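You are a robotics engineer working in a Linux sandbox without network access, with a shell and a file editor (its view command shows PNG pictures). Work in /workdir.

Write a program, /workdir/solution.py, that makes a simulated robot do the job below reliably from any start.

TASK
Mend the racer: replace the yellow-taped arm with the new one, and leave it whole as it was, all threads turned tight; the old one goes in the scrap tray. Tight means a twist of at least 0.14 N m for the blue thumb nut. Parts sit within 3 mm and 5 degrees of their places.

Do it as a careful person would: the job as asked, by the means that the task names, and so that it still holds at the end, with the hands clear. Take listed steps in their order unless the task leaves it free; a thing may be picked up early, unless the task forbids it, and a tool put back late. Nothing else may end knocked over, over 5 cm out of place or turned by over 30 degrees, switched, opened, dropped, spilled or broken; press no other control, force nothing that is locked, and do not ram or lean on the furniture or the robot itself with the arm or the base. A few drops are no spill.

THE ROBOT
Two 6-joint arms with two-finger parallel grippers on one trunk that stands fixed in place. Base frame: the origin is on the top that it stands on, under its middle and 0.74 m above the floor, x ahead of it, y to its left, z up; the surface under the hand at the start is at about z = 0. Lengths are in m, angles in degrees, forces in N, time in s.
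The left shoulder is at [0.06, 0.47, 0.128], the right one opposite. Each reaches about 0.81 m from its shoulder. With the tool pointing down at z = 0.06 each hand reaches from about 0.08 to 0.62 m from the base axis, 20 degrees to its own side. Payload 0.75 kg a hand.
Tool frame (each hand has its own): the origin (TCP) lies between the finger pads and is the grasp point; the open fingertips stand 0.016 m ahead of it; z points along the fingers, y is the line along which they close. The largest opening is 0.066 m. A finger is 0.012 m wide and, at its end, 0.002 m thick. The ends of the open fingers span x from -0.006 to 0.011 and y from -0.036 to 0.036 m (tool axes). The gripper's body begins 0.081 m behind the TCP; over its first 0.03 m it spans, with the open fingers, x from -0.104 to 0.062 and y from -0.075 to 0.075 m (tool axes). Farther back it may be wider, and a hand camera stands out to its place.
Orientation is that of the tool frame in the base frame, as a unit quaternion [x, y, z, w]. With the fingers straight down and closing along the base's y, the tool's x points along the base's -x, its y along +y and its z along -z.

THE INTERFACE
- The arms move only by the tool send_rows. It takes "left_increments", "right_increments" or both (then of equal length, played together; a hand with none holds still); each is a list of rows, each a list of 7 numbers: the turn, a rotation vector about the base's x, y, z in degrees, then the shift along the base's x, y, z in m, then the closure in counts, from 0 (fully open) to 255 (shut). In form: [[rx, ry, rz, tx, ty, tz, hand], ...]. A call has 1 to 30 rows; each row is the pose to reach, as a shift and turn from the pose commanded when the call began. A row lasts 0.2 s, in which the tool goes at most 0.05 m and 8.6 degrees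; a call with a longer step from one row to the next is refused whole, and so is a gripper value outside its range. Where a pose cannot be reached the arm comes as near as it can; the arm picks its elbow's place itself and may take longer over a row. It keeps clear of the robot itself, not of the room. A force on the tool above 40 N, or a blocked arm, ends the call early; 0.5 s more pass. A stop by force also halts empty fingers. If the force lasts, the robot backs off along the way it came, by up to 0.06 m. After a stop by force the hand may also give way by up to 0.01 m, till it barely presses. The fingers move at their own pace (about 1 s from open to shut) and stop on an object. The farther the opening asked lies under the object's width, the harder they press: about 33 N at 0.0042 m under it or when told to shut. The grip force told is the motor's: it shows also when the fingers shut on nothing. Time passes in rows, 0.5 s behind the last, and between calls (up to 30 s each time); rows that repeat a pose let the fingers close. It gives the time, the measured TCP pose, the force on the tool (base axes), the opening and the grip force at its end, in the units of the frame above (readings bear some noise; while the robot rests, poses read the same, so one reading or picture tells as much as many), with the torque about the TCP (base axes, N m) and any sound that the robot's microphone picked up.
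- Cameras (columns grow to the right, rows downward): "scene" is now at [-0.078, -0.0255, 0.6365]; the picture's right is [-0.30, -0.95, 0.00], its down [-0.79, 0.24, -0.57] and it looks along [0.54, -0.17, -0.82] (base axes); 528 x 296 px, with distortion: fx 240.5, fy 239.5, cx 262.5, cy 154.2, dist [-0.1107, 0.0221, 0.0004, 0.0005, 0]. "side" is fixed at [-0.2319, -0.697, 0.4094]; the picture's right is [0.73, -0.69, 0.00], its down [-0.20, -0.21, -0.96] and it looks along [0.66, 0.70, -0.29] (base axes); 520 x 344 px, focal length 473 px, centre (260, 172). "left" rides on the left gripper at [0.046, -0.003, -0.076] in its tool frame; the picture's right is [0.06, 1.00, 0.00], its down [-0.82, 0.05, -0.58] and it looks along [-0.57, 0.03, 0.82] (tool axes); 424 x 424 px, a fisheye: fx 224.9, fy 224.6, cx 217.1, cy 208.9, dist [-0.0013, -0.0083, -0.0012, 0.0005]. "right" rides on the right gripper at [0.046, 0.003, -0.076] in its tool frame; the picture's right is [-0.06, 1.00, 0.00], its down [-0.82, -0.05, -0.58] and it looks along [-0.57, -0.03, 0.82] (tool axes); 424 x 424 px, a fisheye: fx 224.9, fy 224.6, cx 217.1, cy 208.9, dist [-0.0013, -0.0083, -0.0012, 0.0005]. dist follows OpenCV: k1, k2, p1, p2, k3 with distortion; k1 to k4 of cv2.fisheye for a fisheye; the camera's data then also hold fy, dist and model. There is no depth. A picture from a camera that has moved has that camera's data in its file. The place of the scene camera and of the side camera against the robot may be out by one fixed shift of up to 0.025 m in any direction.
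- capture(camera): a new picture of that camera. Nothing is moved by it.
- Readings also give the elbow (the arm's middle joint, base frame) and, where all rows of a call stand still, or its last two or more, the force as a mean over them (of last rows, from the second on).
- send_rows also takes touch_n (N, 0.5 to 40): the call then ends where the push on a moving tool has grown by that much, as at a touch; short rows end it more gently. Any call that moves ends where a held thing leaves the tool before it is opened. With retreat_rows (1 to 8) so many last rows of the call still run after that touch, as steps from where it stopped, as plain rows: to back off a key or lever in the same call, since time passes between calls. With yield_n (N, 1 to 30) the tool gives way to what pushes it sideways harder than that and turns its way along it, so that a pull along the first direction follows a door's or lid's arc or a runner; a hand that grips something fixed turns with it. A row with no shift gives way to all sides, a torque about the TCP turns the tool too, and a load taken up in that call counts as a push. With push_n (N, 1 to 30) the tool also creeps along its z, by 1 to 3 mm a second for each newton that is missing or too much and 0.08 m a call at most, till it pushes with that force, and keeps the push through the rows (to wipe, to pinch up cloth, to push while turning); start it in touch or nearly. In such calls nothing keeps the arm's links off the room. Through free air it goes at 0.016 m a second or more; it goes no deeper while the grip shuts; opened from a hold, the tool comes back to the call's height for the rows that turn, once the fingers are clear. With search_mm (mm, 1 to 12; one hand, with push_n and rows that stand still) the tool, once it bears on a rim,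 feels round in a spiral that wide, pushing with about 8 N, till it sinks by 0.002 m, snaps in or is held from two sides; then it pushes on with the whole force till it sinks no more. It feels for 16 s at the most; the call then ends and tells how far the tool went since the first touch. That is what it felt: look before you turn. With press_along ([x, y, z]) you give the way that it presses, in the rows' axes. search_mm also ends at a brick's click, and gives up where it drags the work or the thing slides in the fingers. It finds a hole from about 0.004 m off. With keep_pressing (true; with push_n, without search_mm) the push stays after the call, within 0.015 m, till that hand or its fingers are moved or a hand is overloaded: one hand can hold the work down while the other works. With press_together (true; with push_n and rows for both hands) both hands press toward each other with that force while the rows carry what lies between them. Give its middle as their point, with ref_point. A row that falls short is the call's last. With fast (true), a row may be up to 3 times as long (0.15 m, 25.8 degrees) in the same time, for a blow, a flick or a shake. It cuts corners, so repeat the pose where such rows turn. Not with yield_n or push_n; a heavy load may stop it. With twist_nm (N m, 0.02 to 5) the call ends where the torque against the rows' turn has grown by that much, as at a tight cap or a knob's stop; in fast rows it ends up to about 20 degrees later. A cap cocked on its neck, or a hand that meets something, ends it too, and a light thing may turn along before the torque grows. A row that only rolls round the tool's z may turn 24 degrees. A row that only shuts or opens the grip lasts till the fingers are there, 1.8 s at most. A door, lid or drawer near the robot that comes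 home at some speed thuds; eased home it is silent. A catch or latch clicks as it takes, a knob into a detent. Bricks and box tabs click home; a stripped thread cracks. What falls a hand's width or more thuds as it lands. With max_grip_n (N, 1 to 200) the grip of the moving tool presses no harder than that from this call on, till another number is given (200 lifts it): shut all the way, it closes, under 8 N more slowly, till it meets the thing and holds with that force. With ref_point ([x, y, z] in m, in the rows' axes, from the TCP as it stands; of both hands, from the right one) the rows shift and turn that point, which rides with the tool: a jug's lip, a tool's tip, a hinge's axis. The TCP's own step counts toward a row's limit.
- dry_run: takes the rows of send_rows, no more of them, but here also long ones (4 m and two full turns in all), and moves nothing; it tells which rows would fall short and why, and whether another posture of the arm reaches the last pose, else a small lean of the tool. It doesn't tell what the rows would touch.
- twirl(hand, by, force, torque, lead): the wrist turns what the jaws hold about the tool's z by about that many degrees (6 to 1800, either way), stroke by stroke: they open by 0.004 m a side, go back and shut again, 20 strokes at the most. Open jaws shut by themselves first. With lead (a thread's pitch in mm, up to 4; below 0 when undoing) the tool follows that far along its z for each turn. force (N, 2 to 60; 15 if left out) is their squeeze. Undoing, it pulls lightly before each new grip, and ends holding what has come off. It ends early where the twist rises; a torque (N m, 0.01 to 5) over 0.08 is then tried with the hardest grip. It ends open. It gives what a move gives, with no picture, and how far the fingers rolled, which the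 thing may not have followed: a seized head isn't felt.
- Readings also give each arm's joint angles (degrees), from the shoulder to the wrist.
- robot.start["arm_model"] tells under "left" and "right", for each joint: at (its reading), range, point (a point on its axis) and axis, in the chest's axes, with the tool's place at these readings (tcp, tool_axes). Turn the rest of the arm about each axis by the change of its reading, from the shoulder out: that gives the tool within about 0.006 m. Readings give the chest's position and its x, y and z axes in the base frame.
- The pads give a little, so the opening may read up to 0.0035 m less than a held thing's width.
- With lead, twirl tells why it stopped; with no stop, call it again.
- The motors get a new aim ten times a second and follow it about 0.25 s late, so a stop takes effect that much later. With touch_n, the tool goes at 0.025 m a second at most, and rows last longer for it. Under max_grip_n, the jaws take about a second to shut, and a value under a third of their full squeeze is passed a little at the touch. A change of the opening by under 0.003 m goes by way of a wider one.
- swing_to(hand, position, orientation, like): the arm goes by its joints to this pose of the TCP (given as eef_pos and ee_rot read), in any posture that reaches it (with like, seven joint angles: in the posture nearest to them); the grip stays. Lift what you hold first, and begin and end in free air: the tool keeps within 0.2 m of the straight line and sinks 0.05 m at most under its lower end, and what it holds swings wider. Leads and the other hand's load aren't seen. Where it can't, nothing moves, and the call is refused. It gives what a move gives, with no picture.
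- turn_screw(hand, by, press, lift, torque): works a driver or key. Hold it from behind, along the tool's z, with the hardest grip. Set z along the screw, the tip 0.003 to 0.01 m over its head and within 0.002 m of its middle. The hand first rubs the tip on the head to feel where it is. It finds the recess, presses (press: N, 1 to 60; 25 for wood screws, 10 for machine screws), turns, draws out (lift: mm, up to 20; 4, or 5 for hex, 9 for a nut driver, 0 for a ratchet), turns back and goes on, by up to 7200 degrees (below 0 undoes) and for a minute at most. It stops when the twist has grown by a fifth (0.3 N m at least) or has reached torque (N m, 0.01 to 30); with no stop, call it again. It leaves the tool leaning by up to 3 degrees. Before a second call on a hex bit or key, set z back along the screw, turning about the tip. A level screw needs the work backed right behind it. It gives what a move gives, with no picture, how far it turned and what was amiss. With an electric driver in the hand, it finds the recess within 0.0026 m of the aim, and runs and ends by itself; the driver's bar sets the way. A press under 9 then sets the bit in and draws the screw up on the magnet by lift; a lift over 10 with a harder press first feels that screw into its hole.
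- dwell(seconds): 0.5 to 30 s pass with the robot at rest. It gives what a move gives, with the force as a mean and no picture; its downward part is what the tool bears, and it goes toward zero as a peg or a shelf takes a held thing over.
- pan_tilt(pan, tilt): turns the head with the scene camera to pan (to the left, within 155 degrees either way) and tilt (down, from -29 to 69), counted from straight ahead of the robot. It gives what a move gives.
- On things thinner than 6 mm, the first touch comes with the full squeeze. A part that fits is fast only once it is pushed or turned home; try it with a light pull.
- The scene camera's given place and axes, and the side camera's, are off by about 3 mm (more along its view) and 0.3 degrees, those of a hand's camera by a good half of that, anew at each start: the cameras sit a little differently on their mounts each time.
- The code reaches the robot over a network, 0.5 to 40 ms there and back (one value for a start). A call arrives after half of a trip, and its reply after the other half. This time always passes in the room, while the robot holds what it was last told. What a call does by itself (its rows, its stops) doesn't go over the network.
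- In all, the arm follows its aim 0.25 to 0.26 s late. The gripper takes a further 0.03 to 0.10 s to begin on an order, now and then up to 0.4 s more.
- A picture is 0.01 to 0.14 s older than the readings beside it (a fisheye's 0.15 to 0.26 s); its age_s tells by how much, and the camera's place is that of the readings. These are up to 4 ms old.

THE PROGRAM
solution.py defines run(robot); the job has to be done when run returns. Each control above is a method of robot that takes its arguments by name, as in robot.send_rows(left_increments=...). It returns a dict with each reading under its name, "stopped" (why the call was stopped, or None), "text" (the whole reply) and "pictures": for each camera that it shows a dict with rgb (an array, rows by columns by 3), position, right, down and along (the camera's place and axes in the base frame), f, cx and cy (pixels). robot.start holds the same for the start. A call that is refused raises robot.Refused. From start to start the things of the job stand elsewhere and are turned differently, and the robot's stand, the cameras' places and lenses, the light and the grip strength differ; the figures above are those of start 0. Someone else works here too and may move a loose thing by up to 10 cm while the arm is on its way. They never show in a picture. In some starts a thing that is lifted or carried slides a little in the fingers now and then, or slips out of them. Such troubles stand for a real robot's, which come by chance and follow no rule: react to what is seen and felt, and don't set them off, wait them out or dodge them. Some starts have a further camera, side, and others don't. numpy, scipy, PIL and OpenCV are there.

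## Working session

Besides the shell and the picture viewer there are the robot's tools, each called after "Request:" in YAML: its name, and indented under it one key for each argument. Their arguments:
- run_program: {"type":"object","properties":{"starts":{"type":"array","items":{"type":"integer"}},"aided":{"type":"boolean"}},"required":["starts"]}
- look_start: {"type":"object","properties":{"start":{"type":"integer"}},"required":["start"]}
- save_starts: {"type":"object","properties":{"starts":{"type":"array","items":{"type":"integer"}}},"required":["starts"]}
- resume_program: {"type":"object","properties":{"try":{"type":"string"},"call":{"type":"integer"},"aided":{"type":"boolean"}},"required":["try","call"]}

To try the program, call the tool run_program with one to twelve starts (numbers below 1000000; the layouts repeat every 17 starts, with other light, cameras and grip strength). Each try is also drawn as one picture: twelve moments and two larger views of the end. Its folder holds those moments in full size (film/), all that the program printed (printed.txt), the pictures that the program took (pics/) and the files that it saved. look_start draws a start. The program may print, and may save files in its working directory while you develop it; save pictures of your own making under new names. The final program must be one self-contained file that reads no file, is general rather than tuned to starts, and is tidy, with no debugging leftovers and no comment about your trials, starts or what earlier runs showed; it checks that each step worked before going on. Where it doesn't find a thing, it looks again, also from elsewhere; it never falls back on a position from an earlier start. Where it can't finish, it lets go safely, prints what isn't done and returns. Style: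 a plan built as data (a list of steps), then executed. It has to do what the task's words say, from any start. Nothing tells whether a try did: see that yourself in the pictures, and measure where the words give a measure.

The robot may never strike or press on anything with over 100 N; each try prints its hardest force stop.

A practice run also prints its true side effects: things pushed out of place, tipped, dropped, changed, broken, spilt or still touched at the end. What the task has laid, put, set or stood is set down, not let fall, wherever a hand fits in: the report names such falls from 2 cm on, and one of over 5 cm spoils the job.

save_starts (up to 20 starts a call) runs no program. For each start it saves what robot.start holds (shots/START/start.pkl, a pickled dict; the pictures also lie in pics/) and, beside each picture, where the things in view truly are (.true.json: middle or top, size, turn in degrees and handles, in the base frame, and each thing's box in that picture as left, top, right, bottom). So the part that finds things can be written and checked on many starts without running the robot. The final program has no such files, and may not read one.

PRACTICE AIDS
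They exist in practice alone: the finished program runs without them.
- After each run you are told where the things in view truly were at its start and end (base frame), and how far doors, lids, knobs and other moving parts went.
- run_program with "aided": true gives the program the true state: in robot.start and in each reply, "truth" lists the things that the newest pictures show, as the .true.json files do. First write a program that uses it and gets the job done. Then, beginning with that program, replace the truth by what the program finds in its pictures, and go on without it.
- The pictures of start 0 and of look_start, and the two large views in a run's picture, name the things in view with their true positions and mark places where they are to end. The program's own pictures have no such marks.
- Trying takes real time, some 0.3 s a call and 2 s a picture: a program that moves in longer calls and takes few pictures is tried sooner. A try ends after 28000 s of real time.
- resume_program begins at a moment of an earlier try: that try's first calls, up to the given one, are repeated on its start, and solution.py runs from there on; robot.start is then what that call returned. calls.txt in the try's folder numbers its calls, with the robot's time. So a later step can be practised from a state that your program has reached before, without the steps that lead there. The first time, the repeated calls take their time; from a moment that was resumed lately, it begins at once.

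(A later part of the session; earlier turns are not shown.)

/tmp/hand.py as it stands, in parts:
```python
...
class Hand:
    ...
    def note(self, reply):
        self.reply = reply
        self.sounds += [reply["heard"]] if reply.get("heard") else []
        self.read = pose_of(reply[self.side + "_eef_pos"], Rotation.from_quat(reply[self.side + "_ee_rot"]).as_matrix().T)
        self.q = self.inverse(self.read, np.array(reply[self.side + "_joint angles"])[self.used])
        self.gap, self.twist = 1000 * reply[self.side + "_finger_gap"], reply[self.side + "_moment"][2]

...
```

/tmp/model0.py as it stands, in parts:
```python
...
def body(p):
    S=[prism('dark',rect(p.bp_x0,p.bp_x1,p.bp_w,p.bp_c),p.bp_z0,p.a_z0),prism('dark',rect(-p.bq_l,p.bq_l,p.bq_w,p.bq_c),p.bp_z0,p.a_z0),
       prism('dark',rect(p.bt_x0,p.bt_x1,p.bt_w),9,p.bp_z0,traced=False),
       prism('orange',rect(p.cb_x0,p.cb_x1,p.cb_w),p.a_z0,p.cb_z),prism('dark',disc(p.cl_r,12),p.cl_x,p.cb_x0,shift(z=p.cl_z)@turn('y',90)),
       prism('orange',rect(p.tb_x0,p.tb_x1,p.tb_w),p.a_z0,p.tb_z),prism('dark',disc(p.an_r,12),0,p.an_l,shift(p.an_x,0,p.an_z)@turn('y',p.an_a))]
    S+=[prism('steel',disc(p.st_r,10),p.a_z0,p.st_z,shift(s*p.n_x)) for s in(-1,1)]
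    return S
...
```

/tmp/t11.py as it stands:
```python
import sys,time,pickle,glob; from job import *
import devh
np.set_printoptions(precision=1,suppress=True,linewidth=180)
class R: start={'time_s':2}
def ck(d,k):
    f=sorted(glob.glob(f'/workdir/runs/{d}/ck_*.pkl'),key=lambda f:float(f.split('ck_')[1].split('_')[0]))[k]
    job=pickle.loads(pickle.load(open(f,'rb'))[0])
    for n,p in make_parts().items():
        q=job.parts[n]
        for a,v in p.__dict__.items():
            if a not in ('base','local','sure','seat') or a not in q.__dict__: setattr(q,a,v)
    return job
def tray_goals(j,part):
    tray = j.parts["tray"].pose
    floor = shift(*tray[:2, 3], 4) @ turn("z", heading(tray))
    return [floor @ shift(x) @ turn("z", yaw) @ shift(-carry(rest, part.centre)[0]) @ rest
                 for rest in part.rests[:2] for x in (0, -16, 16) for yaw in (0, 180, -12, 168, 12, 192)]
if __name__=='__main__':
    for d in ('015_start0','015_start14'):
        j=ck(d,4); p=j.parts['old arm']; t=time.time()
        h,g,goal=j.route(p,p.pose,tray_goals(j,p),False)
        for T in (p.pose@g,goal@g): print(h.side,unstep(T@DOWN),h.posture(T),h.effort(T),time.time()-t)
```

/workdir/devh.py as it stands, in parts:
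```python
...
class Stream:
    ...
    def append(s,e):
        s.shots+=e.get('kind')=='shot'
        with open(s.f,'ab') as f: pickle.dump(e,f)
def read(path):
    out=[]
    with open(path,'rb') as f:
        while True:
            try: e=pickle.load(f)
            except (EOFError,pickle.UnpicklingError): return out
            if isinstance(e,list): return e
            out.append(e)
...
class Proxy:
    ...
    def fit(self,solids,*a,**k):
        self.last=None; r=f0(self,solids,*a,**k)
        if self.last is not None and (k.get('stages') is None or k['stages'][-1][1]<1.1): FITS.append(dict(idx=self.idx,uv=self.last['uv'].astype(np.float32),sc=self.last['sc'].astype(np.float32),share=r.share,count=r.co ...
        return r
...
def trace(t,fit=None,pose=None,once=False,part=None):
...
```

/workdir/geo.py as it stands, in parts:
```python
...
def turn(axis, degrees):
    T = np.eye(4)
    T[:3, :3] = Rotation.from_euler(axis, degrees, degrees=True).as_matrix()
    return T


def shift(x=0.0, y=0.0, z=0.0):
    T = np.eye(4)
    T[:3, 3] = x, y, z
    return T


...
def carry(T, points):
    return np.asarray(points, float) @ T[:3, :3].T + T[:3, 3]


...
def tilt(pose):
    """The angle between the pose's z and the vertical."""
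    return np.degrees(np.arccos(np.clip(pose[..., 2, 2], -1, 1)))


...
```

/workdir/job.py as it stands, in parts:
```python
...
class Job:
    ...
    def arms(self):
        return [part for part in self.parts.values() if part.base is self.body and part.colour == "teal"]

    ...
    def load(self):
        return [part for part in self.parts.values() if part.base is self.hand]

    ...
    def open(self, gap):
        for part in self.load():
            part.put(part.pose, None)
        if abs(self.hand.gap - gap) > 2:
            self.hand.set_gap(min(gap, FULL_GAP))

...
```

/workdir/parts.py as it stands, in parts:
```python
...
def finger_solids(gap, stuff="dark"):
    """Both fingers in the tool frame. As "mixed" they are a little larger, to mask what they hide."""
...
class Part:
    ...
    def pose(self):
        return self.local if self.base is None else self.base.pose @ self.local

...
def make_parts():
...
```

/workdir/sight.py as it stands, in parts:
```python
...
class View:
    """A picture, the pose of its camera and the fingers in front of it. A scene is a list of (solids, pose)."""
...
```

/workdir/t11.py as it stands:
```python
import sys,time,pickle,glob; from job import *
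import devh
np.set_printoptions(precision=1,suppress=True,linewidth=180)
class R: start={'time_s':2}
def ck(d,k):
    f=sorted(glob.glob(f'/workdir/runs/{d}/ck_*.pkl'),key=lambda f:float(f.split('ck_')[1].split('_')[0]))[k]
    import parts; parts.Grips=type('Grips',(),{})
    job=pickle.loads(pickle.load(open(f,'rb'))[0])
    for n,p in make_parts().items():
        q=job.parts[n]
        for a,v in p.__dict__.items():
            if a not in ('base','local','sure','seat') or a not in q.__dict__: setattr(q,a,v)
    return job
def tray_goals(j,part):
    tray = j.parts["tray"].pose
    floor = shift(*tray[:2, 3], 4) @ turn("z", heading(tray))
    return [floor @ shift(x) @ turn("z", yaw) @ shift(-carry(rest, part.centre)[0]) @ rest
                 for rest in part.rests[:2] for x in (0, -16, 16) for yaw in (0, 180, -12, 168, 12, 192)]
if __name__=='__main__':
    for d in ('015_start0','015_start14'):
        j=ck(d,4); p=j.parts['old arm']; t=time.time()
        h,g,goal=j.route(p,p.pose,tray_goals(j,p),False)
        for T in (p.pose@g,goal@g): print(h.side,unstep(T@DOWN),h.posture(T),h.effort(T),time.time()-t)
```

```bash
cd /workdir && cat sight.py e3.py devh.py t28.py dr.sh
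```

```text
from geo import *

PAINT = {
    "ground": (115, 160, 120), "dark": (50, 48, 47), "orange": (215, 110, 45), "teal": (25, 130, 130),
    "copper": (175, 100, 55), "steel": (170, 165, 160), "yellow": (200, 165, 55), "silver": (200, 198, 195),
    "blue": (45, 85, 175), "rib": (100, 100, 105), "red": (190, 50, 45),
    "wood": (190, 160, 110), "knurl": (35, 70, 105), "mixed": (0, 0, 0),
}
TINT = {
    "ground": (90, 155, 0.14, 0.5, 66, 999), "dark": (0, 360, 0, 0.5, 0, 100), "orange": (11, 34, 0.52, 1, 50, 999),
    "teal": (156, 200, 0.3, 1, 30, 999), "copper": (10, 45, 0.2, 1, 50, 999), "yellow": (38, 60, 0.55, 1, 70, 999),
    "silver": (0, 360, 0, 0.23, 70, 999), "blue": (203, 245, 0.45, 1, 30, 999), "rib": (0, 360, 0, 0.25, 0, 170),
    "red": (-15, 12, 0.5, 1, 50, 999), "wood": (28, 65, 0.2, 0.58, 70, 999), "knurl": (180, 245, 0.3, 1, 10, 999),
}
STUFF = {name: k for k, name in enumerate(PAINT)}
RGB = np.array(list(PAINT.values()), np.float32)
WIDE = ((16, 7), (10, 4), (6, 2), (4, 1), (3, 0.7))
NEAR = WIDE[1:]
BLOOM = 0.5


def blueness(rgb):
    """High on the nuts, whether they glare or lie in shade."""
    return (rgb[..., 2] - rgb[..., 0]) / (rgb[..., 2] + rgb[..., 0] + 20)


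def cast(scene, eye, rays):
    """For each ray: the distance to the first solid, its running number and its stuff."""
    depth, who, stuff = np.full(len(rays), np.inf), np.full(len(rays), -1), np.zeros(len(rays), int)
    k = 0
    for solids, pose in scene:
        start, local = carry(inv(pose), eye), rays @ pose[:3, :3]
        for solid in solids:
            t = solid.hit(start, local)
            first = t < depth
            depth[first], who[first], stuff[first] = t[first], k, STUFF[solid.stuff]
            k += 1
    return depth, who, stuff


def seen_from_above(solids, pose, count=100):
    """Evenly spread points of the solids' upper side, and their stuff."""
    corners = carry(pose, np.vstack([s.corners for s in solids]))
    grid = np.mgrid[0:1:61j, 0:1:61j, 0:1].reshape(3, -1).T * np.ptp(corners, axis=0) + corners.min(0)
    eye = corners.mean(0) + [0, 0, 3000]
    rays = unit(grid - eye)
    depth, _, stuff = cast([(solids, pose)], eye, rays)
    chosen = np.random.default_rng(0).permutation(np.flatnonzero(np.isfinite(depth) & (stuff != STUFF["mixed"])))[:count]
    return eye + rays[chosen] * depth[chosen, None], stuff[chosen]


class Fit:
    """A part's pose as found in a picture, with the share and the number of outline points that agree."""

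    def __init__(self, pose, share=0.0, count=0.0):
        self.pose, self.share, self.count, self.score, self.merit = pose, share, count, 0.0, 0.0


class View:
    """A picture, the pose of its camera and the fingers in front of it. A scene is a list of (solids, pose)."""

    def __init__(self, pic, eye, fingers=()):
        self.lens, self.eye, self.fingers = Lens(pic), eye, list(fingers)
        rgb = pic["rgb"].astype(np.float32)
        r, g, b = cv2.blur(rgb, (5, 5))[::3, ::3].reshape(-1, 3).T
        board = (g > 1.06 * r) & (g > 1.04 * b) & (g < 2.2 * r) & (g > 45) & (g < 250)
        if board.sum() > 150:
            board &= g >= np.percentile(g[board], 40)
            rgb *= RGB[0] / np.median([r[board], g[board], b[board]], 1).astype(np.float32)
        self.rgb = rgb

    def tints(self):
        """For each stuff, a map of the pixels that have its colour."""
        h, s, v = cv2.split(cv2.cvtColor(np.maximum(cv2.GaussianBlur(self.rgb, (0, 0), 0.7), 1), cv2.COLOR_RGB2HSV))
        maps = np.zeros((len(PAINT), *h.shape), bool)
        for name, (h0, h1, s0, s1, v0, v1) in TINT.items():
            maps[STUFF[name]] = ((h - h0) % 360 <= h1 - h0) & (s >= s0) & (s <= s1) & (v >= v0) & (v <= v1)
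        maps[STUFF["dark"]] &= ~maps[STUFF["ground"]]
        return maps

    def pixels(self, points):
        return self.lens.pixels(carry(inv(self.eye), points))

    def rays(self, uv):
        return self.lens.rays(uv) @ self.eye[:3, :3].T

    def on_level(self, uv, z):
        """Where the rays of these pixels meet the level z."""
        rays = self.rays(uv)
        return self.eye[:3, 3] + rays * ((z - self.eye[2, 3]) / np.minimum(rays[..., 2:], -1e-3))

    def cast(self, scene, uv):
        return cast(scene + self.fingers, self.eye[:3, 3], self.rays(uv))

    def expected(self, scene):
        """The stuff that the scene puts at each pixel."""
        height, width = self.rgb.shape[:2]
        v, u = np.mgrid[1.5:height:4, 1.5:width:4]
        stuff = self.cast(scene, np.c_[u.ravel(), v.ravel()])[2].reshape(u.shape).astype(np.uint8)
        return cv2.resize(stuff, (width, height), interpolation=cv2.INTER_NEAREST)

    def guesses(self, solids, key, rests, others, allowed, count=4):
        """The resting poses in which the solids' colours agree best with the picture, with their scores."""
        tints, known = self.tints(), self.expected(others)
        bare = tints[STUFF["ground"]] | tints[STUFF["wood"]]
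        taken = np.array([cv2.dilate(np.uint8(known == k), np.ones((5, 5))) > 0 for k in range(len(PAINT))])
        size = int(85 * self.lens.f[0] / self.eye[2, 3])
        filled = cv2.morphologyEx(np.uint8(~bare & ~tints[STUFF["red"]] & (known == 0)), cv2.MORPH_CLOSE, np.ones((5, 5)))
        large = cv2.morphologyEx(filled, cv2.MORPH_OPEN, cv2.getStructuringElement(cv2.MORPH_ELLIPSE, (size, size)))
        blind = taken[STUFF["mixed"]] | (cv2.dilate(large, np.ones((9, 9))) > 0)
        merit = np.where(tints, ~taken, np.where(bare, -1, 0.5 * (known == 0)))
        merit = np.array([cv2.blur(np.float32(m * ~blind), (3, 3)) for m in merit])
        seeds = cv2.blur(np.float32(tints[STUFF[key]] & ~taken[STUFF[key]] & ~blind), (13, 13)) > 0.02
        seeds = np.argwhere(seeds)[:, ::-1]
        found = []
        for rest in rests:
            points, stuff = seen_from_above(solids, rest)
            anchor = np.average(points, 0, (stuff == STUFF[key]) + 1e-6)
            places = np.unique(np.round(self.on_level(seeds, anchor[2]) / 4) * [4, 4, 0], axis=0)
            places = places[allowed(places)]
            places = places[::len(places) // 1000 + 1]
            for yaw in range(0, 360 * bool(len(places)), 10):
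                spin = turn("z", yaw) @ shift(-anchor[0], -anchor[1])
                uv = self.pixels(places[:, None] + carry(spin, points))
                u, v = np.moveaxis(np.clip(np.round(uv).astype(int), 0, self.lens.size - 1), -1, 0)
                scores = (merit[stuff, v, u] * self.lens.sees(uv)).mean(1)
                spread = uv - uv.mean(1, keepdims=True)
                weights = scores * abs(np.linalg.det(spread.transpose(0, 2, 1) @ spread)) ** 0.25
                found += [(weights[k], scores[k], shift(*places[k]) @ spin @ rest) for k in np.argsort(-weights)[:3]]
        corners, best = np.vstack([s.corners[::6] for s in solids]), []
        for _, score, pose in sorted(found, key=lambda f: -f[0]):
            if score > 0.15 and len(best) < count and all(
                    np.linalg.norm(carry(pose, corners) - carry(other, corners), axis=1).mean() > 12 for _, other in best):
                best.append((score, pose))
        return best

    def outline(self, solids, pose, others, spacing=3.0):
        """Visible points of the solids' outlines: place on the part, pixel, normal, stuff inside and outside."""
        edges = np.vstack([s.edges for s in solids])
        owner = np.concatenate([np.full(len(s.edges), k if s.traced else -9) for k, s in enumerate(solids)])
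        sight = edges[:, 0] - carry(inv(pose), self.eye[:3, 3])
        rim = np.flatnonzero(((sight * edges[:, 2]).sum(1) * (sight * edges[:, 3]).sum(1) < 0) & (owner >= 0))
        ends = self.pixels(carry(pose, edges[rim, :2]))
        length = np.minimum(np.linalg.norm(ends[:, 0] - ends[:, 1], axis=1), 300) / spacing
        run = np.r_[0, np.cumsum(length)]
        marks = np.arange(0.5, run[-1])
        j = np.searchsorted(run, marks) - 1
        e, part = rim[j], (marks - run[j]) / length[j]
        way = edges[e, 1] - edges[e, 0]
        points = edges[e, 0] + part[:, None] * way
        uv = self.pixels(carry(pose, points))
        along = unit(self.pixels(carry(pose, points + 0.05 * unit(way))) - uv)
        normal = along[:, ::-1] * [1, -1]
        outward = self.pixels(carry(pose, points + 0.05 * unit(edges[e, 2] + edges[e, 3]))) - uv
        normal *= np.sign((normal * outward).sum(1))[:, None]
        probes = [(-1.2, 0), (-1, 1.2), (-1, -1.2), (1.2, 0), (1.2, 1.2), (1.2, -1.2), (2.5, 0)]
        depth, who, stuff = (a.reshape(len(probes), -1) for a in self.cast(
            [(solids, pose)] + others, np.vstack([uv + a * normal + b * along for a, b in probes])))
        ok = self.lens.sees(uv, 5) & (who[0] == owner[e]) & (depth[3] > depth[0] - 3)
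        ok &= (stuff[:3] == stuff[0]).all(0) & (stuff[3:] == stuff[3]).all(0) & (stuff[3] != STUFF["mixed"])
        ok &= np.linalg.norm(RGB[stuff[0]] - RGB[stuff[3]], axis=1) > 45
        self.dev = e[ok], part[ok]  # DEV
        return points[ok], uv[ok], normal[ok], stuff[0][ok], stuff[3][ok]

    def edges_near(self, uv, normal, inner, outer, reach):
        """Offsets and weights of the fitting colour steps along each normal."""
        s = np.arange(-reach - 2.5, reach + 2.6, 0.5)
        profile = 0
        for side in (-0.8, 0, 0.8):
            q = (uv[:, None] + s[:, None] * normal[:, None] + side * normal[:, None, ::-1] * [-1, 1]).astype(np.float32)
            profile = profile + cv2.remap(self.rgb, q[..., 0], q[..., 1], cv2.INTER_CUBIC, None, cv2.BORDER_REPLICATE) / 3
        jump, inside, outside, s = profile[:, 2:-6] - profile[:, 6:-2], profile[:, :-8], profile[:, 8:], s[4:-4]
        size = np.linalg.norm(jump, axis=2) + 1e-6
        paint, ground = RGB[inner][:, None], RGB[outer][:, None]
        shade = np.clip((inside * paint).sum(2, keepdims=True) / (paint**2).sum(2, keepdims=True), 0.4, 1)
        wanted = shade * paint - np.where((outer == 0)[:, None, None], outside, np.maximum(shade, 0.7) * ground)
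        agree = np.maximum((jump * unit(wanted)).sum(2) / size, 0)
        hues = np.linalg.norm(unit(paint) - unit(ground), axis=2)
        unlike = np.where(hues > 0.3, np.minimum(np.linalg.norm(unit(paint) - unit(outside), axis=2) / (0.4 * hues + 1e-6), 1), 1)
        strength = np.minimum(size / (0.3 * np.linalg.norm(paint - ground, axis=2)), 1) * (agree * unlike) ** 2
        face, wall = (inner == STUFF["blue"])[:, None], (inner == STUFF["knurl"])[:, None]
        bluer = np.clip((blueness(inside) - blueness(outside)) / 0.2, 0, 1) ** 2
        crease = face * (outer == STUFF["knurl"])[:, None] * (blueness(inside) > 0.15) + wall * (blueness(outside) < 0.12)
        strength = np.where(face | wall, np.minimum(size / 20, 1) * np.maximum(bluer, 0.45 * crease), strength)
        left, mid, right = size[:, :-2], size[:, 1:-1], size[:, 2:]
        peak = (mid >= left) & (mid > right) & (mid > 10)
        a, b = inside.mean(2)[:, 1:-1] + 1, outside.mean(2)[:, 1:-1] + 1
        offset = s[1:-1] + peak * 0.25 * (left - right) / np.where(peak, left - 2 * mid + right, 1)
        return offset - BLOOM * (a - b) / (abs(a) + abs(b)), peak * strength[:, 1:-1]

    def fit(self, solids, pose, others, spread, axes=np.eye(3), stages=NEAR, prior=None):
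        """Moves the solids till their outlines lie on the picture's edges.

        spread says how far the pose may be from the prior: three shifts and three turns along the given axes.
        """
        frame = shift(*carry(pose, np.mean([s.centre for s in solids], 0)))
        frame[:3, :3] = axes
        held = inv(frame) @ (pose if prior is None else prior)
        x, firm = unstep(inv(frame) @ pose @ inv(held)), 1 / np.square(spread)
        for reach, sigma in stages:
            points, uv, normal, inner, outer = self.outline(solids, pose, others)
            if len(points) < 8:
                return Fit(pose)
            offset, weight = self.edges_near(uv, normal, inner, outer, reach)
            for _ in range(4):
                now, *moved = [((self.pixels(carry(frame @ step(x + d) @ held, points)) - uv) * normal).sum(1)
                               for d in np.r_[np.zeros((1, 6)), 0.01 * np.eye(6)]]
                slope = (np.array(moved) - now).T / 0.01
                votes = weight * np.exp(-0.5 * ((offset - now[:, None]) / sigma) ** 2)
                best = np.arange(len(votes)), votes.argmax(1)
                w = votes[best] / (2 * sigma**2)
                x += np.linalg.solve(slope.T @ (slope * w[:, None]) + np.diag(firm),
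                                     slope.T @ (w * (offset[best] - now)) - firm * x)
            pose = frame @ step(x) @ held
        good = np.minimum(votes[best] / 0.4, 1)
        self.last = dict(uv=uv + now[:, None] * normal, sc=votes[best], res=offset[best] - now, X=points, n=normal, a=inner, b=outer, e=self.dev[0], fr=self.dev[1], H=slope.T @ (slope * w[:, None]) + np.diag(firm))  # DEV
        return Fit(pose, good.mean(), good.sum())
"""drop test: first line of drops.txt = 'seed canopy:3 nut:3 plate:3 arm:3'"""
import fcntl
import main, devh, sight
from main import *
devh.patch(sight.View); main.TRIES=3
MODE=[]
def toss(job, part, rng):
    devh.SLIPS[0]={}
    if MODE:
        lie=MODE.pop(0); stops=job.free_poses(part,resting(part.solids,*lie),range(0,360,30),job.body.place,60)
        stops=[stops[k] for k in rng.permutation(len(stops))]
        goal=job.take(part,lambda:stops,False)
        job.travel(shift(z=12)@goal@inv(part.local)); job.open(66); job.hand.set_gap(0); part.sure=False; job.recover(); return
    job.take(part, lambda: job.parking(part), False)
    hand=job.hand
    for _ in range(50):
        a=rng.uniform(0,2*np.pi); way=np.array([np.cos(a),np.sin(a),0]); p=job.body.place+[rng.uniform(-70,60),rng.uniform(-110,110),0]
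        spin=turn('z',rng.uniform(-20,20)); pose=spin@part.pose
        pose=shift(*(p-carry(pose,part.centre))[:2],job.headroom()-part.lowest(pose))@pose
        A,B=(shift(*(k*way))@pose@inv(part.local) for k in (-50,50))
        if all(hand.posture(shift(z=z)@T) is not None for T in (A,B) for z in (0,20)): break
    job.travel(A)
    devh.SLIPS[0]={devh.STEP[0]:0.1}
    try: job.go(B)
    except Trouble: pass
    devh.SLIPS[0]={}
    job.recover()
@devh.guard
def run(robot):
    with open('/workdir/drops.txt','r+') as h:
        fcntl.flock(h,fcntl.LOCK_EX); L=h.read().split('\n'); h.seek(0); h.truncate(); h.write('\n'.join(L[1:]))
    W=L[0].split(); rng=np.random.default_rng(int(W[0])); N={w.split(':')[0]:int(w.split(':')[1]) for w in W[1:]}
    devh.SLIPS[0]={}; trace(L[0]); FLIP={k[:-1]:N.pop(k) for k in list(N) if k.endswith('!')}
    job=Job(robot); devh.JOB[0]=job
    for k,e in enumerate(PLAN[:9]):
        if not any(N.values()): break
        if e[2]=='new arm' and k>3: pass
        elif not carry_out(robot,job,*e): return
        devh.checkpoint(job,e[0],k+1)
        key={'canopy':'canopy','front nut':'nut','plate':'plate','old arm':'arm'}.get(e[2])
        name='new arm' if key=='arm' else e[2]
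        MODE[:]=([(0,105),(55,0),(0,-105),(-55,0)] if key=='canopy' else [(0,105),(0,-105)]*2)[:FLIP.get(key,0)]
        for i in range(N.pop(key,0)):
            if not carry_out(robot,job,'toss',lambda j,p:toss(j,p,rng),name): job.withdraw(); continue
            devh.checkpoint(job,f'dropped {name}',k+1)
            ok=carry_out(robot,job,f'regain {name}',(lambda j,p:j.set_down(p,j.take(p,lambda:j.parking(p),False))),name)
            p=job.parts[name]; t=devh.true(p,name.split()[-1])
            devh.checkpoint(job,f'RESULT {name} {ok} tilt {t and t.get("tilt")}',k+1)
            if not ok: return
    job.withdraw()
"""development harness: logs calls, pictures and fits"""
import pickle,time,cv2,numpy as np,os,traceback
import sight
np.set_printoptions(precision=2,suppress=True,linewidth=180)
class Stream:
    def __init__(s,f): s.f=f; s.shots=0
    def append(s,e):
        s.shots+=e.get('kind')=='shot'
        with open(s.f,'ab') as f: pickle.dump(e,f)
def read(path):
    out=[]
    with open(path,'rb') as f:
        while True:
            try: e=pickle.load(f)
            except (EOFError,pickle.UnpicklingError): return out
            if isinstance(e,list): return e
            out.append(e)
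LOG=Stream('log.pkl'); FITS=Stream('fits.pkl')
class Proxy:
    def __init__(s,robot): s._r=robot; s.start=robot.start; s.Refused=robot.Refused; s.n=0; s.n0=0; CUR[0]=s; s.truth=None; s.shots=0
    def __getattr__(s,name):
        f=getattr(s._r,name)
        def g(**k):
            o=slip(s,f,k) if name=='send_rows' else f(**k); s.n+=1
            e=dict(kind=name,k=k,n=s.n+s.n0,o={a:b for a,b in o.items() if a!='pictures'})
            if name=='capture':
                e.update(kind='shot',cam=k['camera'],tag=f'c{s.n+s.n0}',pic=dict(o['pictures'][k['camera']]),truth=o.get('truth'),o=s.__dict__.get('last',s.start)); s.truth=o.get('truth')
                e['o']={a:b for a,b in e['o'].items() if a!='pictures'}; s.shots+=1
            elif 'time_s' in o: s.last=o
            if name!='capture' and (o.get('stopped') or extra(o)): trace(f'! {name} {extra(o)}')
            LOG.append(e); return o
        return g
SLIPS=[None]; STEP=[0]
def slip(s,f,k):
    """opens the fingers in mid-carry for the entries 'step:share' of the first line of inject.txt"""
    if SLIPS[0] is None:
        import fcntl
        SLIPS[0]={}
        if os.path.exists('/workdir/inject.txt'):
            with open('/workdir/inject.txt','r+') as h:
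                fcntl.flock(h,fcntl.LOCK_EX); L=h.read().split('\n'); h.seek(0); h.truncate(); h.write('\n'.join(L[1:]))
            SLIPS[0]={int(w.split(':')[0]):float(w.split(':')[1]) for w in L[0].split()}; trace(f'inject {SLIPS[0]}')
    if SLIPS[0].get(-1,99)<=STEP[0]: raise SystemError('cut')
    key=[a for a in k if a.endswith('increments')][0]; rows=[list(r) for r in k[key]]; job=JOB[0]
    if STEP[0] in SLIPS[0] and job and job.load() and np.hypot(*rows[-1][3:5])>0.05 and rows[-1][6]==255:
        share=SLIPS[0].pop(STEP[0]); d=[np.hypot(*r[3:5]) for r in rows]; n=int(np.searchsorted(d,share*d[-1])); n=min(max(n,1),len(rows)-2)
        for r in rows[n:]: r[6]=max(0,255*(1-(job.hand.gap+7)/66))
        f(**{**k,key:rows[:n+2]}); s.n+=1
        o=dict(f(**{key:[[0,0,0,0,0,0,255]]})); o['stopped']='INJECTED: the held thing left the tool'; return o
    return f(**k)
def extra(o):
    return [l[:200] for l in o['text'].split('\n') if not l.startswith(('time_s','left_','right_','chest','head pan','stops so far')) and 'joints allow' not in l]
def patch(View):
    f0=View.fit; i0=View.__init__
    def init(self,*a,**k):
        i0(self,*a,**k); self.idx=LOG.shots-1
    def fit(self,solids,*a,**k):
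        self.last=None; r=f0(self,solids,*a,**k)
        if self.last is not None and (k.get('stages') is None or k['stages'][-1][1]<1.1): FITS.append(dict(idx=self.idx,uv=self.last['uv'].astype(np.float32),sc=self.last['sc'].astype(np.float32),share=r.share,count=r.count,pose=r.pose,eye=self.eye,n=len(solids)))
        return r
    View.fit=fit; View.__init__=init
def save():
    trace(f'cpu {time.process_time():.0f}')

TRACE=[]; STATE={}; CUR=[None]
def trace(t,fit=None,pose=None,once=False,part=None):
    if once and TRACE and TRACE[-1].endswith(t): return
    from geo import unstep,Rotation
    r=CUR[0]; n=f"{r.n+r.n0:4d} {r.__dict__.get('last',r.start)['time_s']:6.1f} " if r else ''
    if fit is not None:
        d=Rotation.from_matrix(fit.pose[:3,:3]@pose[:3,:3].T).as_rotvec(degrees=True)
        t+=f" {fit.share:.2f}/{fit.count:.0f} at {unstep(fit.pose).round(1)} by {(fit.pose[:3,3]-pose[:3,3]).round(1)} {d.round(1)}".replace('  ',' ').replace('  ',' ')
    if part is not None and fit is not None and part.name!='racer': t=f"{t.split(' at ')[0]} by {t.split(' by ')[1]} err {err(part,fit.pose)}"
    TRACE.append(n+t)
    with open('trace.txt','a') as f: f.write(n+t+'\n')
def key(o): return f"{o['time_s']:.1f}_"+'_'.join(f'{v:.3f}' for v in list(o['right_eef_pos'])+list(o['left_eef_pos']))
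def checkpoint(job,name,k=None):
    r=CUR[0]; o=r.dwell(seconds=0.5)
    for h in job.hands: h.robot=None
    s=pickle.dumps(job)
    for h in job.hands: h.robot=r
    trace(f'=== {name}'); STEP[0]=k
    pickle.dump((s,r.n+r.n0,k),open(f'ck_{key(o)}.pkl','wb'))
def restore(robot):
    import glob
    if robot.start['time_s']<1: return None,0
    vec=lambda k:np.array(list(map(float,k.split('_'))))*[.002,1,1,1,1,1,1]
    f=min(sorted(glob.glob('/workdir/runs/*/ck_*.pkl'))[::-1],key=lambda f:abs(vec(os.path.basename(f)[3:-4])-vec(key(robot.start))).max())
    trace(f'restored {f} for {key(robot.start)}')
    s,robot.n0,k=pickle.load(open(f,'rb')); job=pickle.loads(s)
    for h in job.hands: h.robot=robot
    import parts
    for n,p in parts.make_parts().items():
        q=job.parts[n]
        for a,v in p.__dict__.items():
            if a not in ('base','local','sure','seat') or a not in q.__dict__: setattr(q,a,v)
    return job,k

def guard(f):
    def run(robot):
        robot=Proxy(robot)
        try: f(robot)
        except Exception as e:
            trace(traceback.format_exc()); print('EXC',repr(e)[:200])
        finally: save()
    return run

def true(part,name):
    t=[x for x in CUR[0].truth or [] if name in x['name'] and 'centre' in x]
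    return min(t,key=lambda x:np.linalg.norm(np.array(x['centre'])*1000-part.place)) if t else None
FRAME=[None]; JOB=[None]
def err(part,pose):
    """estimate minus truth, in the frame of the racer"""
    from geo import carry,tilt,heading,turn,shift
    job=JOB[0]; T=CUR[0].truth
    if not T or job is None or job.body.local is None: return ''
    A=[np.array(t['centre'])*1000 for t in T if t['name'].endswith('arm') and 'centre' in t]
    P=[(p.place,min(A,key=lambda a:np.linalg.norm(a-p.place))) for p in job.arms() if A]
    P=np.array([x for x in P if np.linalg.norm(x[0]-x[1])<40])
    if len(P)>=3:
        a,b=P[:,0]-P[:,0].mean(0),P[:,1]-P[:,1].mean(0)
        ang=np.degrees(np.arctan2((a[:,0]*b[:,1]-a[:,1]*b[:,0]).sum(),(a[:,:2]*b[:,:2]).sum()))
        FRAME[0]=shift(*P[:,1].mean(0)[:2])@turn('z',ang)@shift(*-P[:,0].mean(0)[:2])
    if FRAME[0] is None: return ''
    W=FRAME[0]@pose; c=carry(W,part.centre); nm=part.name.split()[-1] if 'arm' not in part.name else 'arm'
    C=[t for t in T if t['name'].endswith(nm) and 'centre' in t]
    if not C: return '?'
    t=min(C,key=lambda t:np.linalg.norm(np.array(t['centre'])*1000-c))
    dy=0 if part.small else (heading(W)-t['yaw']+90)%180-90
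    return f"{(c-np.array(t['centre'])*1000).round(1)} y{dy:.0f} t{tilt(W):.0f}/{t.get('tilt')}"
def yaw(nut):
    t=true(nut,'nut'); return t and t['yaw']
def snapshot(job,part,way):
    if way is None and CUR[0] is not None:
        r=CUR[0]
        for h in job.hands: h.robot=None
        s=pickle.dumps(job)
        for h in job.hands: h.robot=r
        pickle.dump((s,r.n+r.n0,part.name),open(f'snap_{r.n+r.n0}.pkl','wb'))
from t21 import *
def snap(d,n):
    f=min(glob.glob(f'runs/{d}/snap_*.pkl'),key=lambda f:abs(int(f.split('snap_')[1][:-4])-n))
    s,n,name=pickle.load(open(f,'rb')); job=pickle.loads(s)
    for k,p in make_parts().items():
        q=job.parts[k]
        for a,v in p.__dict__.items():
            if a not in ('base','local','sure','seat','grip') or a not in q.__dict__: setattr(q,a,v)
    return job,job.parts[name]
if __name__=='__main__':
    j,p=snap('037_start11',361); e=[x for x in read('runs/037_start11/log.pkl') if x['n']==403][0]; h=j.hands[0]; h.note(e['o'])
    P=carry(h.pose,gripper_points(27)); k=P[:,2].argsort()[:3]; print(unstep(h.pose@DOWN),h.pose[:3,2],P[k],j.clearance(P,p),P[:,0].max(),P[P[:,0].argmax()])
    print([ (t['name'],t['centre']) for t in e['o'].get('truth',[]) if 'centre' in t][:0])
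#!/bin/bash
for d in /workdir/runs/$1*; do echo "## $(basename $d)"; awk '/=== dropped/{on=1} /=== RESULT/{print; on=0} on && /take |TROUBLE|gauge|spot|Error/{print} !on && /TROUBLE|Error/{print}' $d/trace.txt | sed 's/ by \[0 0 0.\] \[0 0 0.\]//; s/-0\. /0 /g; s/  */ /g; s/\[ /[/g; s/\. / /g; s/by \[0 0 0\.\] \[0 0 0\.\] //; s/\(front \|rear \|new \|old \)\?\(canopy\|nut\|plate\|arm\) //' | awk '{k=$0; sub(/^ *[0-9]+ [0-9.]+ /,"",k); if(k!=p) print $1,k; p=k}' | grep -v "${2:-NOTHING}" | cut -c1-${W:-110}; done
```

```bash
cd /workdir && cat t22.py t21.py | head -90; cat ed.py; grep -c gauge runs/03[4-7]*/trace.txt | grep -v ':0' | tr '\n' ' '; du -sh runs; df -h /workdir | tail -1
```

```text
"""offline spot tests"""
from t11 import *
from devh import read
import job as J, dv, mont
J.trace=lambda *a,**k:None
NEAR_=lambda j:j.body.place+[-20,0,0]
_L={}; HINT=shift(900,0,0)
def view_of(d,call,j):
    if d not in _L: _L.clear(); _L[d]=[e for e in read(f'runs/{d}/log.pkl') if e['kind']=='shot']
    e=[s for s in _L[d] if int(s['tag'][1:])>=call][0]
    h=[h for h in j.hands if h.side==e['cam']][0]; h.note(e['o'])
    v=View(e['pic'],h.pose@h.mount,[(finger_solids(h.gap,'mixed'),h.pose)]); j.locate(v,j.arms())
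    return v,e
def test(cases,out='a',cols=4):
    ims=[]
    for d,name,calls in cases:
        j=ck(d,-1); p=j.parts[name]; p.put(p.pose,None)
        for c in calls:
            v,e=view_of(d,c,j); t=time.time(); f=j.spot(v,p,NEAR_(j),170,HINT)
            T=[x for x in e['truth'] if 'centre' in x and x['name'].endswith(name.split()[-1])]
            if f:
                pl=carry(f.pose,p.centre); x=min(T,key=lambda x:np.linalg.norm(np.array(x['centre'])*1000-pl))
                print(d,e['tag'],f'{f.share:.2f}/{f.count:.0f} tilt {tilt(f.pose):.0f}/{x.get("tilt")}',pl-np.array(x['centre'])*1000,f'{time.time()-t:.0f}s')
                v.fit(p.solids,f.pose,j.scene(p),[1]*6,stages=NEAR[-1:])
            else: print(d,e['tag'],None,f'{time.time()-t:.0f}s')
            ims.append(dv.draw(e['pic']['rgb'],[v.last] if f else [],1.2,(30,0,394,330),f'{d[4:]} {e["tag"]}'))
    mont.mont(ims,f'/workdir/v/{out}.png',cols,1)
if __name__=='__main__':
    test([('035_start0','canopy',[55,64,66,68,135,137,139]),('035_start4','canopy',[54])])
from t11 import *
from devh import read
import collections, job as J
J.trace=lambda *a,**k:None
def lastfit(d,call,n):
    S=[e for e in read(f'runs/{d}/log.pkl') if e['kind']=='shot']; F=read(f'runs/{d}/fits.pkl')
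    i=[k for k,s in enumerate(S) if int(s['tag'][1:])>=call][0]
    return max([x for x in F if x['idx']==i and x['n']==n],key=lambda x:x['share']**2*np.sqrt(x['count']))['pose']
def chain(j,p,goals,fussy):
    for _ in range(5):
        t=time.time(); G=goals(); way=j.route(p,p.pose,G,fussy); w=way or j.relay(p,G,fussy)
        if not w: print('  NONE',f'{time.time()-t:.0f}s'); return False
        h,g,goal=w
        print('  ',h.side,g.width,g.centre,f'lean {tilt(p.pose@g.pose@DOWN):.0f} -> {tilt(goal@g.pose@DOWN):.0f} tilt {tilt(goal):.0f} at',carry(goal,p.centre),f'{time.time()-t:.0f}s')
        if way: return True
        p.put(p.sunk(goal) if p.tips and 30<tilt(goal)<85 else goal,None)
if __name__=='__main__':
  for d,name,call in (('035_start14','front nut',169),('035_start7','rear nut',213),('035_start3','old arm',297),('035_start2','new arm',384),('035_start4','canopy',113),('035_start10','canopy',53)):
    j=ck(d,-1); p=j.parts[name]; pose=lastfit(d,call,len(p.solids)); p.put(pose,None)
    print(d,name,p.place,tilt(pose))
    if name=='old arm': chain(j,p,lambda:tray_goals(j,p),False)
    elif name=='new arm': chain(j,p,lambda:[j.body.pose@p.seat],True)
    else: chain(j,p,lambda:j.parking(p),False)
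def sub(f,*pairs):
    s=open('/workdir/'+f).read()
    for a,b in zip(pairs[::2],pairs[1::2]):
        assert a in s,(f,a[:60])
        s=s.replace(a,b)
    open('/workdir/'+f,'w').write(s)
def block(f,start,end,new):
    s=open('/workdir/'+f).read(); a=s.index(start); b=s.index(end,a+1) if end else len(s)
    open('/workdir/'+f,'w').write(s[:a]+new+s[b:])
runs/034_start10/trace.txt:2 runs/034_start13/trace.txt:2 runs/034_start2/trace.txt:2 runs/034_start9/trace.txt:2 runs/035_start14/trace.txt:5 runs/035_start16/trace.txt:1 runs/035_start2/trace.txt:1 runs/035_start3/trace.txt:1 runs/035_start7/trace.txt:5 runs/036_start4/trace.txt:7 runs/037_start7/trace.txt:39 7.3G	runs
/dev/vda        252G  8.9G   73G  11% /
```

```bash
cd /workdir && cat > t29.py <<'E'
"""gauge dataset"""
from t22 import *
import glob,pickle,os
D=[]
for tr in sorted(glob.glob('runs/03[4-7]_*/trace.txt')):
    d=tr.split('/')[1]; calls=[int(l.split()[0]) for l in open(tr) if ' gauge ' in l]
    if not calls: continue
    S=[e for e in read(f'runs/{d}/log.pkl') if e['kind']=='shot']; F=read(f'runs/{d}/fits.pkl'); j=ck(d,-1); nut=j.parts['front nut']
    for c in calls:
        I=[k for k,s in enumerate(S) if int(s['tag'][1:])<=c][-2:]
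        fs=[max([x for x in F if x['idx']==i and x['n']==len(nut.solids)],key=lambda x:x['share']) for i in I]
        place=carry(fs[0]['pose'],nut.centre)
        T=[x for i in I for x in S[i]['truth'] or [] if x['name'].endswith('nut') and 'centre' in x]
        if not T: continue
        t=min(T,key=lambda x:np.linalg.norm(np.array(x['centre'])*1000-place))
        V=[]
        for i,f in zip(I,fs):
            e=S[i]; h=[h for h in j.hands if h.side==e['cam']][0]; h.note(e['o'])
            V.append((e['pic'],f['eye'],[(finger_solids(h.gap,'mixed'),h.pose)]))
        D.append((d,c,V,place,t.get('tilt',0),[(j.body.solids,j.body.pose),(j.parts['tray'].solids,j.parts['tray'].pose)]+[(a.solids,j.body.pose@a.seat) for a in j.arms()]))
pickle.dump(D,open('gauge.pkl','wb')); print(len(D))
E
python3 t29.py && cat > t30.py <<'E'
from t22 import *
import pickle
D=pickle.load(open('gauge.pkl','rb')); nut=make_parts()['front nut']; last=None
for d,c,V,place,tt,scene in D:
    if last is not None and np.linalg.norm(place-last[0])<3 and tt==last[1]: continue
    last=(place,tt)
    views=[View(*v) for v in V]; out=[]
    for rest in nut.rests:
        best=None
        for yaw in range(0,360,30 if 5<tilt(rest)<175 else 360):
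            lie=turn('z',yaw)@rest; at=shift(*(place-carry(lie,nut.centre)))@lie
            fits=[v.fit(nut.solids,at,scene,[6,6,3,.3,.3,10],stages=WIDE) for v in views]
            m=sum(f.share for f in fits)
            if best is None or m>best[0]: best=(m,fits)
        out.append(' '.join(f'{f.share:.2f}/{f.count:.0f}' for f in best[1]))
    print(d[:3],d[9:],c,tt,f'z{place[2]:.0f}',' | '.join(out))
E
time python3 t30.py
```

```text
67
034 10 326 0 z17 0.96/50 0.88/47 | 0.73/37 0.73/39 | 0.49/30 0.64/16 | 0.72/46 0.64/39
034 10 416 0 z17 0.96/50 0.90/47 | 0.71/36 0.72/39 | 0.57/36 0.51/23 | 0.67/42 0.68/44
034 13 393 0 z17 0.97/50 0.89/45 | 0.67/34 0.76/36 | 0.55/34 0.50/22 | 0.70/43 0.68/42
034 13 479 0 z17 0.94/48 0.85/42 | 0.81/35 0.62/29 | 0.60/35 0.55/24 | 0.68/44 0.67/41
034 2 341 0 z16 0.98/49 0.87/43 | 0.77/35 0.64/31 | 0.54/25 0.51/14 | 0.75/46 0.71/42
034 2 436 0 z15 0.98/50 0.90/48 | 0.69/35 0.70/35 | 0.54/33 0.55/25 | 0.74/46 0.66/42
034 9 391 0 z18 0.97/51 0.87/45 | 0.63/33 0.82/35 | 0.64/40 0.56/24 | 0.71/45 0.64/40
034 9 479 0 z17 0.95/50 0.86/44 | 0.70/36 0.82/38 | 0.57/33 0.67/20 | 0.70/44 0.64/41
035 14 169 180 z17 0.78/41 0.84/43 | 0.73/38 0.83/39 | 0.53/22 0.68/42 | 0.87/55 0.91/56
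035 16 226 0 z42 0.95/55 0.96/55 | 0.56/25 0.78/34 | 0.70/39 0.52/34 | 0.66/47 0.64/46
035 2 204 0 z16 0.90/48 0.95/45 | 0.70/37 0.66/30 | 0.49/22 0.57/33 | 0.64/41 0.69/41
035 3 207 171 z39 0.72/39 0.65/30 | 0.80/45 0.62/30 | 0.60/40 0.71/24 | 0.69/47 0.60/36
035 7 213 90 z23 0.54/29 0.35/19 | 0.63/29 0.45/19 | 0.90/39 0.92/25 | 0.44/29 0.41/27
036 4 250 0 z18 0.98/51 0.91/48 | 0.73/37 0.67/36 | 0.49/29 0.60/26 | 0.71/46 0.68/43
036 4 282 0 z15 0.94/43 0.68/12 | 0.75/28 0.44/7 | 0.35/14 0.62/11 | 0.65/38 0.59/11
037 7 136 0 z18 0.99/51 0.90/47 | 0.67/34 0.76/39 | 0.60/37 0.63/28 | 0.72/47 0.66/44
037 7 169 0 z42 0.91/46 0.80/45 | 0.65/26 0.51/25 | 0.45/25 0.59/30 | 0.60/38 0.54/38
037 7 198 0 z17 0.97/51 0.90/46 | 0.78/34 0.66/34 | 0.52/30 0.55/27 | 0.70/45 0.68/41
037 7 230 90 z28 0.50/9 0.00/0 | 0.42/9 0.36/5 | 0.69/12 0.53/5 | 0.59/8 0.00/0
037 7 259 180 z11 0.85/43 0.69/20 | 0.84/35 0.81/22 | 0.58/26 0.77/13 | 0.93/57 0.86/33
037 7 289 180 z18 0.84/44 0.72/37 | 0.78/41 0.82/42 | 0.65/37 0.68/32 | 0.92/57 0.84/54
037 7 335 180 z14 0.85/44 0.77/39 | 0.78/39 0.84/40 | 0.63/38 0.67/30 | 0.91/58 0.90/58
037 7 357 180 z17 0.84/44 0.76/39 | 0.77/37 0.77/39 | 0.68/40 0.65/27 | 0.94/58 0.86/53
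037 7 407 180 z16 0.87/44 0.76/38 | 0.80/41 0.80/39 | 0.63/41 0.70/29 | 0.92/57 0.86/54
037 7 432 180 z11 0.84/44 0.76/38 | 0.79/40 0.78/39 | 0.58/32 0.65/30 | 0.90/57 0.88/54
037 7 470 0 z44 0.99/46 0.84/46 | 0.68/25 0.55/30 | 0.66/31 0.48/13 | 0.63/36 0.53/38
037 7 500 0 z17 0.97/51 0.84/41 | 0.77/36 0.62/32 | 0.50/21 0.52/32 | 0.71/48 0.64/38
037 7 531 0 z16 1.00/9 0.00/0 | 0.89/9 0.00/0 | 0.83/10 0.00/0 | 0.76/9 0.00/0
037 7 559 42 z21 0.53/12 0.00/0 | 0.91/29 0.00/0 | 0.80/9 0.00/0 | 0.37/13 0.00/0
037 7 587 0 z18 0.97/49 0.90/49 | 0.81/35 0.80/34 | 0.56/27 0.53/26 | 0.72/45 0.66/42
037 7 621 0 z25 1.00/55 0.95/50 | 0.63/34 0.81/34 | 0.58/30 0.59/18 | 0.70/47 0.67/45
037 7 707 180 z18 0.43/13 0.82/42 | 0.50/15 0.88/37 | 0.49/8 0.68/33 | 0.46/19 0.93/57
037 7 757 180 z13 0.40/14 0.79/40 | 0.40/15 0.70/36 | 0.41/16 0.67/35 | 0.42/20 0.86/52
037 7 779 180 z13 0.53/15 0.83/42 | 0.42/13 0.89/38 | 0.40/8 0.71/42 | 0.51/21 0.89/56
037 7 800 180 z21 0.46/13 0.82/44 | 0.48/12 0.77/39 | 0.37/16 0.68/28 | 0.53/23 0.90/58
037 7 823 180 z14 0.38/15 0.21/11 | 0.51/15 0.61/27 | 0.41/17 0.63/16 | 0.47/23 0.35/22
037 7 845 180 z18 0.52/14 0.37/20 | 0.63/13 0.73/37 | 0.42/9 0.67/31 | 0.53/21 0.92/56
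037 7 872 180 z24 0.83/43 0.22/12 | 0.72/38 0.69/37 | 0.50/25 0.68/35 | 0.91/57 0.89/57
037 7 895 180 z24 0.84/45 0.20/11 | 0.67/35 0.48/22 | 0.51/15 0.58/27 | 0.87/55 0.93/60
037 7 921 180 z23 0.77/37 0.42/23 | 0.73/33 0.64/31 | 0.62/38 0.62/30 | 0.89/53 0.90/61
037 7 947 180 z21 0.82/45 0.22/12 | 0.79/42 0.72/39 | 0.59/29 0.59/25 | 0.87/58 0.90/56
037 7 1026 180 z19 0.81/36 0.81/44 | 0.85/31 0.59/27 | 0.50/27 0.69/36 | 0.92/55 0.86/56
037 7 1054 180 z24 0.85/45 0.25/14 | 0.70/38 0.79/34 | 0.59/37 0.50/16 | 0.92/64 0.89/56
037 7 1091 180 z24 0.85/46 0.24/13 | 0.57/28 0.87/37 | 0.50/31 0.66/32 | 0.91/62 0.88/58
037 7 1114 180 z21 0.83/43 0.83/43 | 0.56/25 0.86/37 | 0.63/39 0.64/30 | 0.88/58 0.91/62
037 7 1137 180 z23 0.81/40 0.26/14 | 0.67/35 0.73/37 | 0.56/30 0.67/34 | 0.89/56 0.89/58
037 7 1160 180 z24 0.86/46 0.22/11 | 0.87/39 0.32/14 | 0.60/31 0.40/12 | 0.89/58 0.92/58
037 7 1231 180 z20 0.86/46 0.21/11 | 0.70/37 0.88/38 | 0.56/25 0.54/22 | 0.90/58 0.90/56
real	1m23.015s
user	1m21.495s
sys	0m0.160s
```

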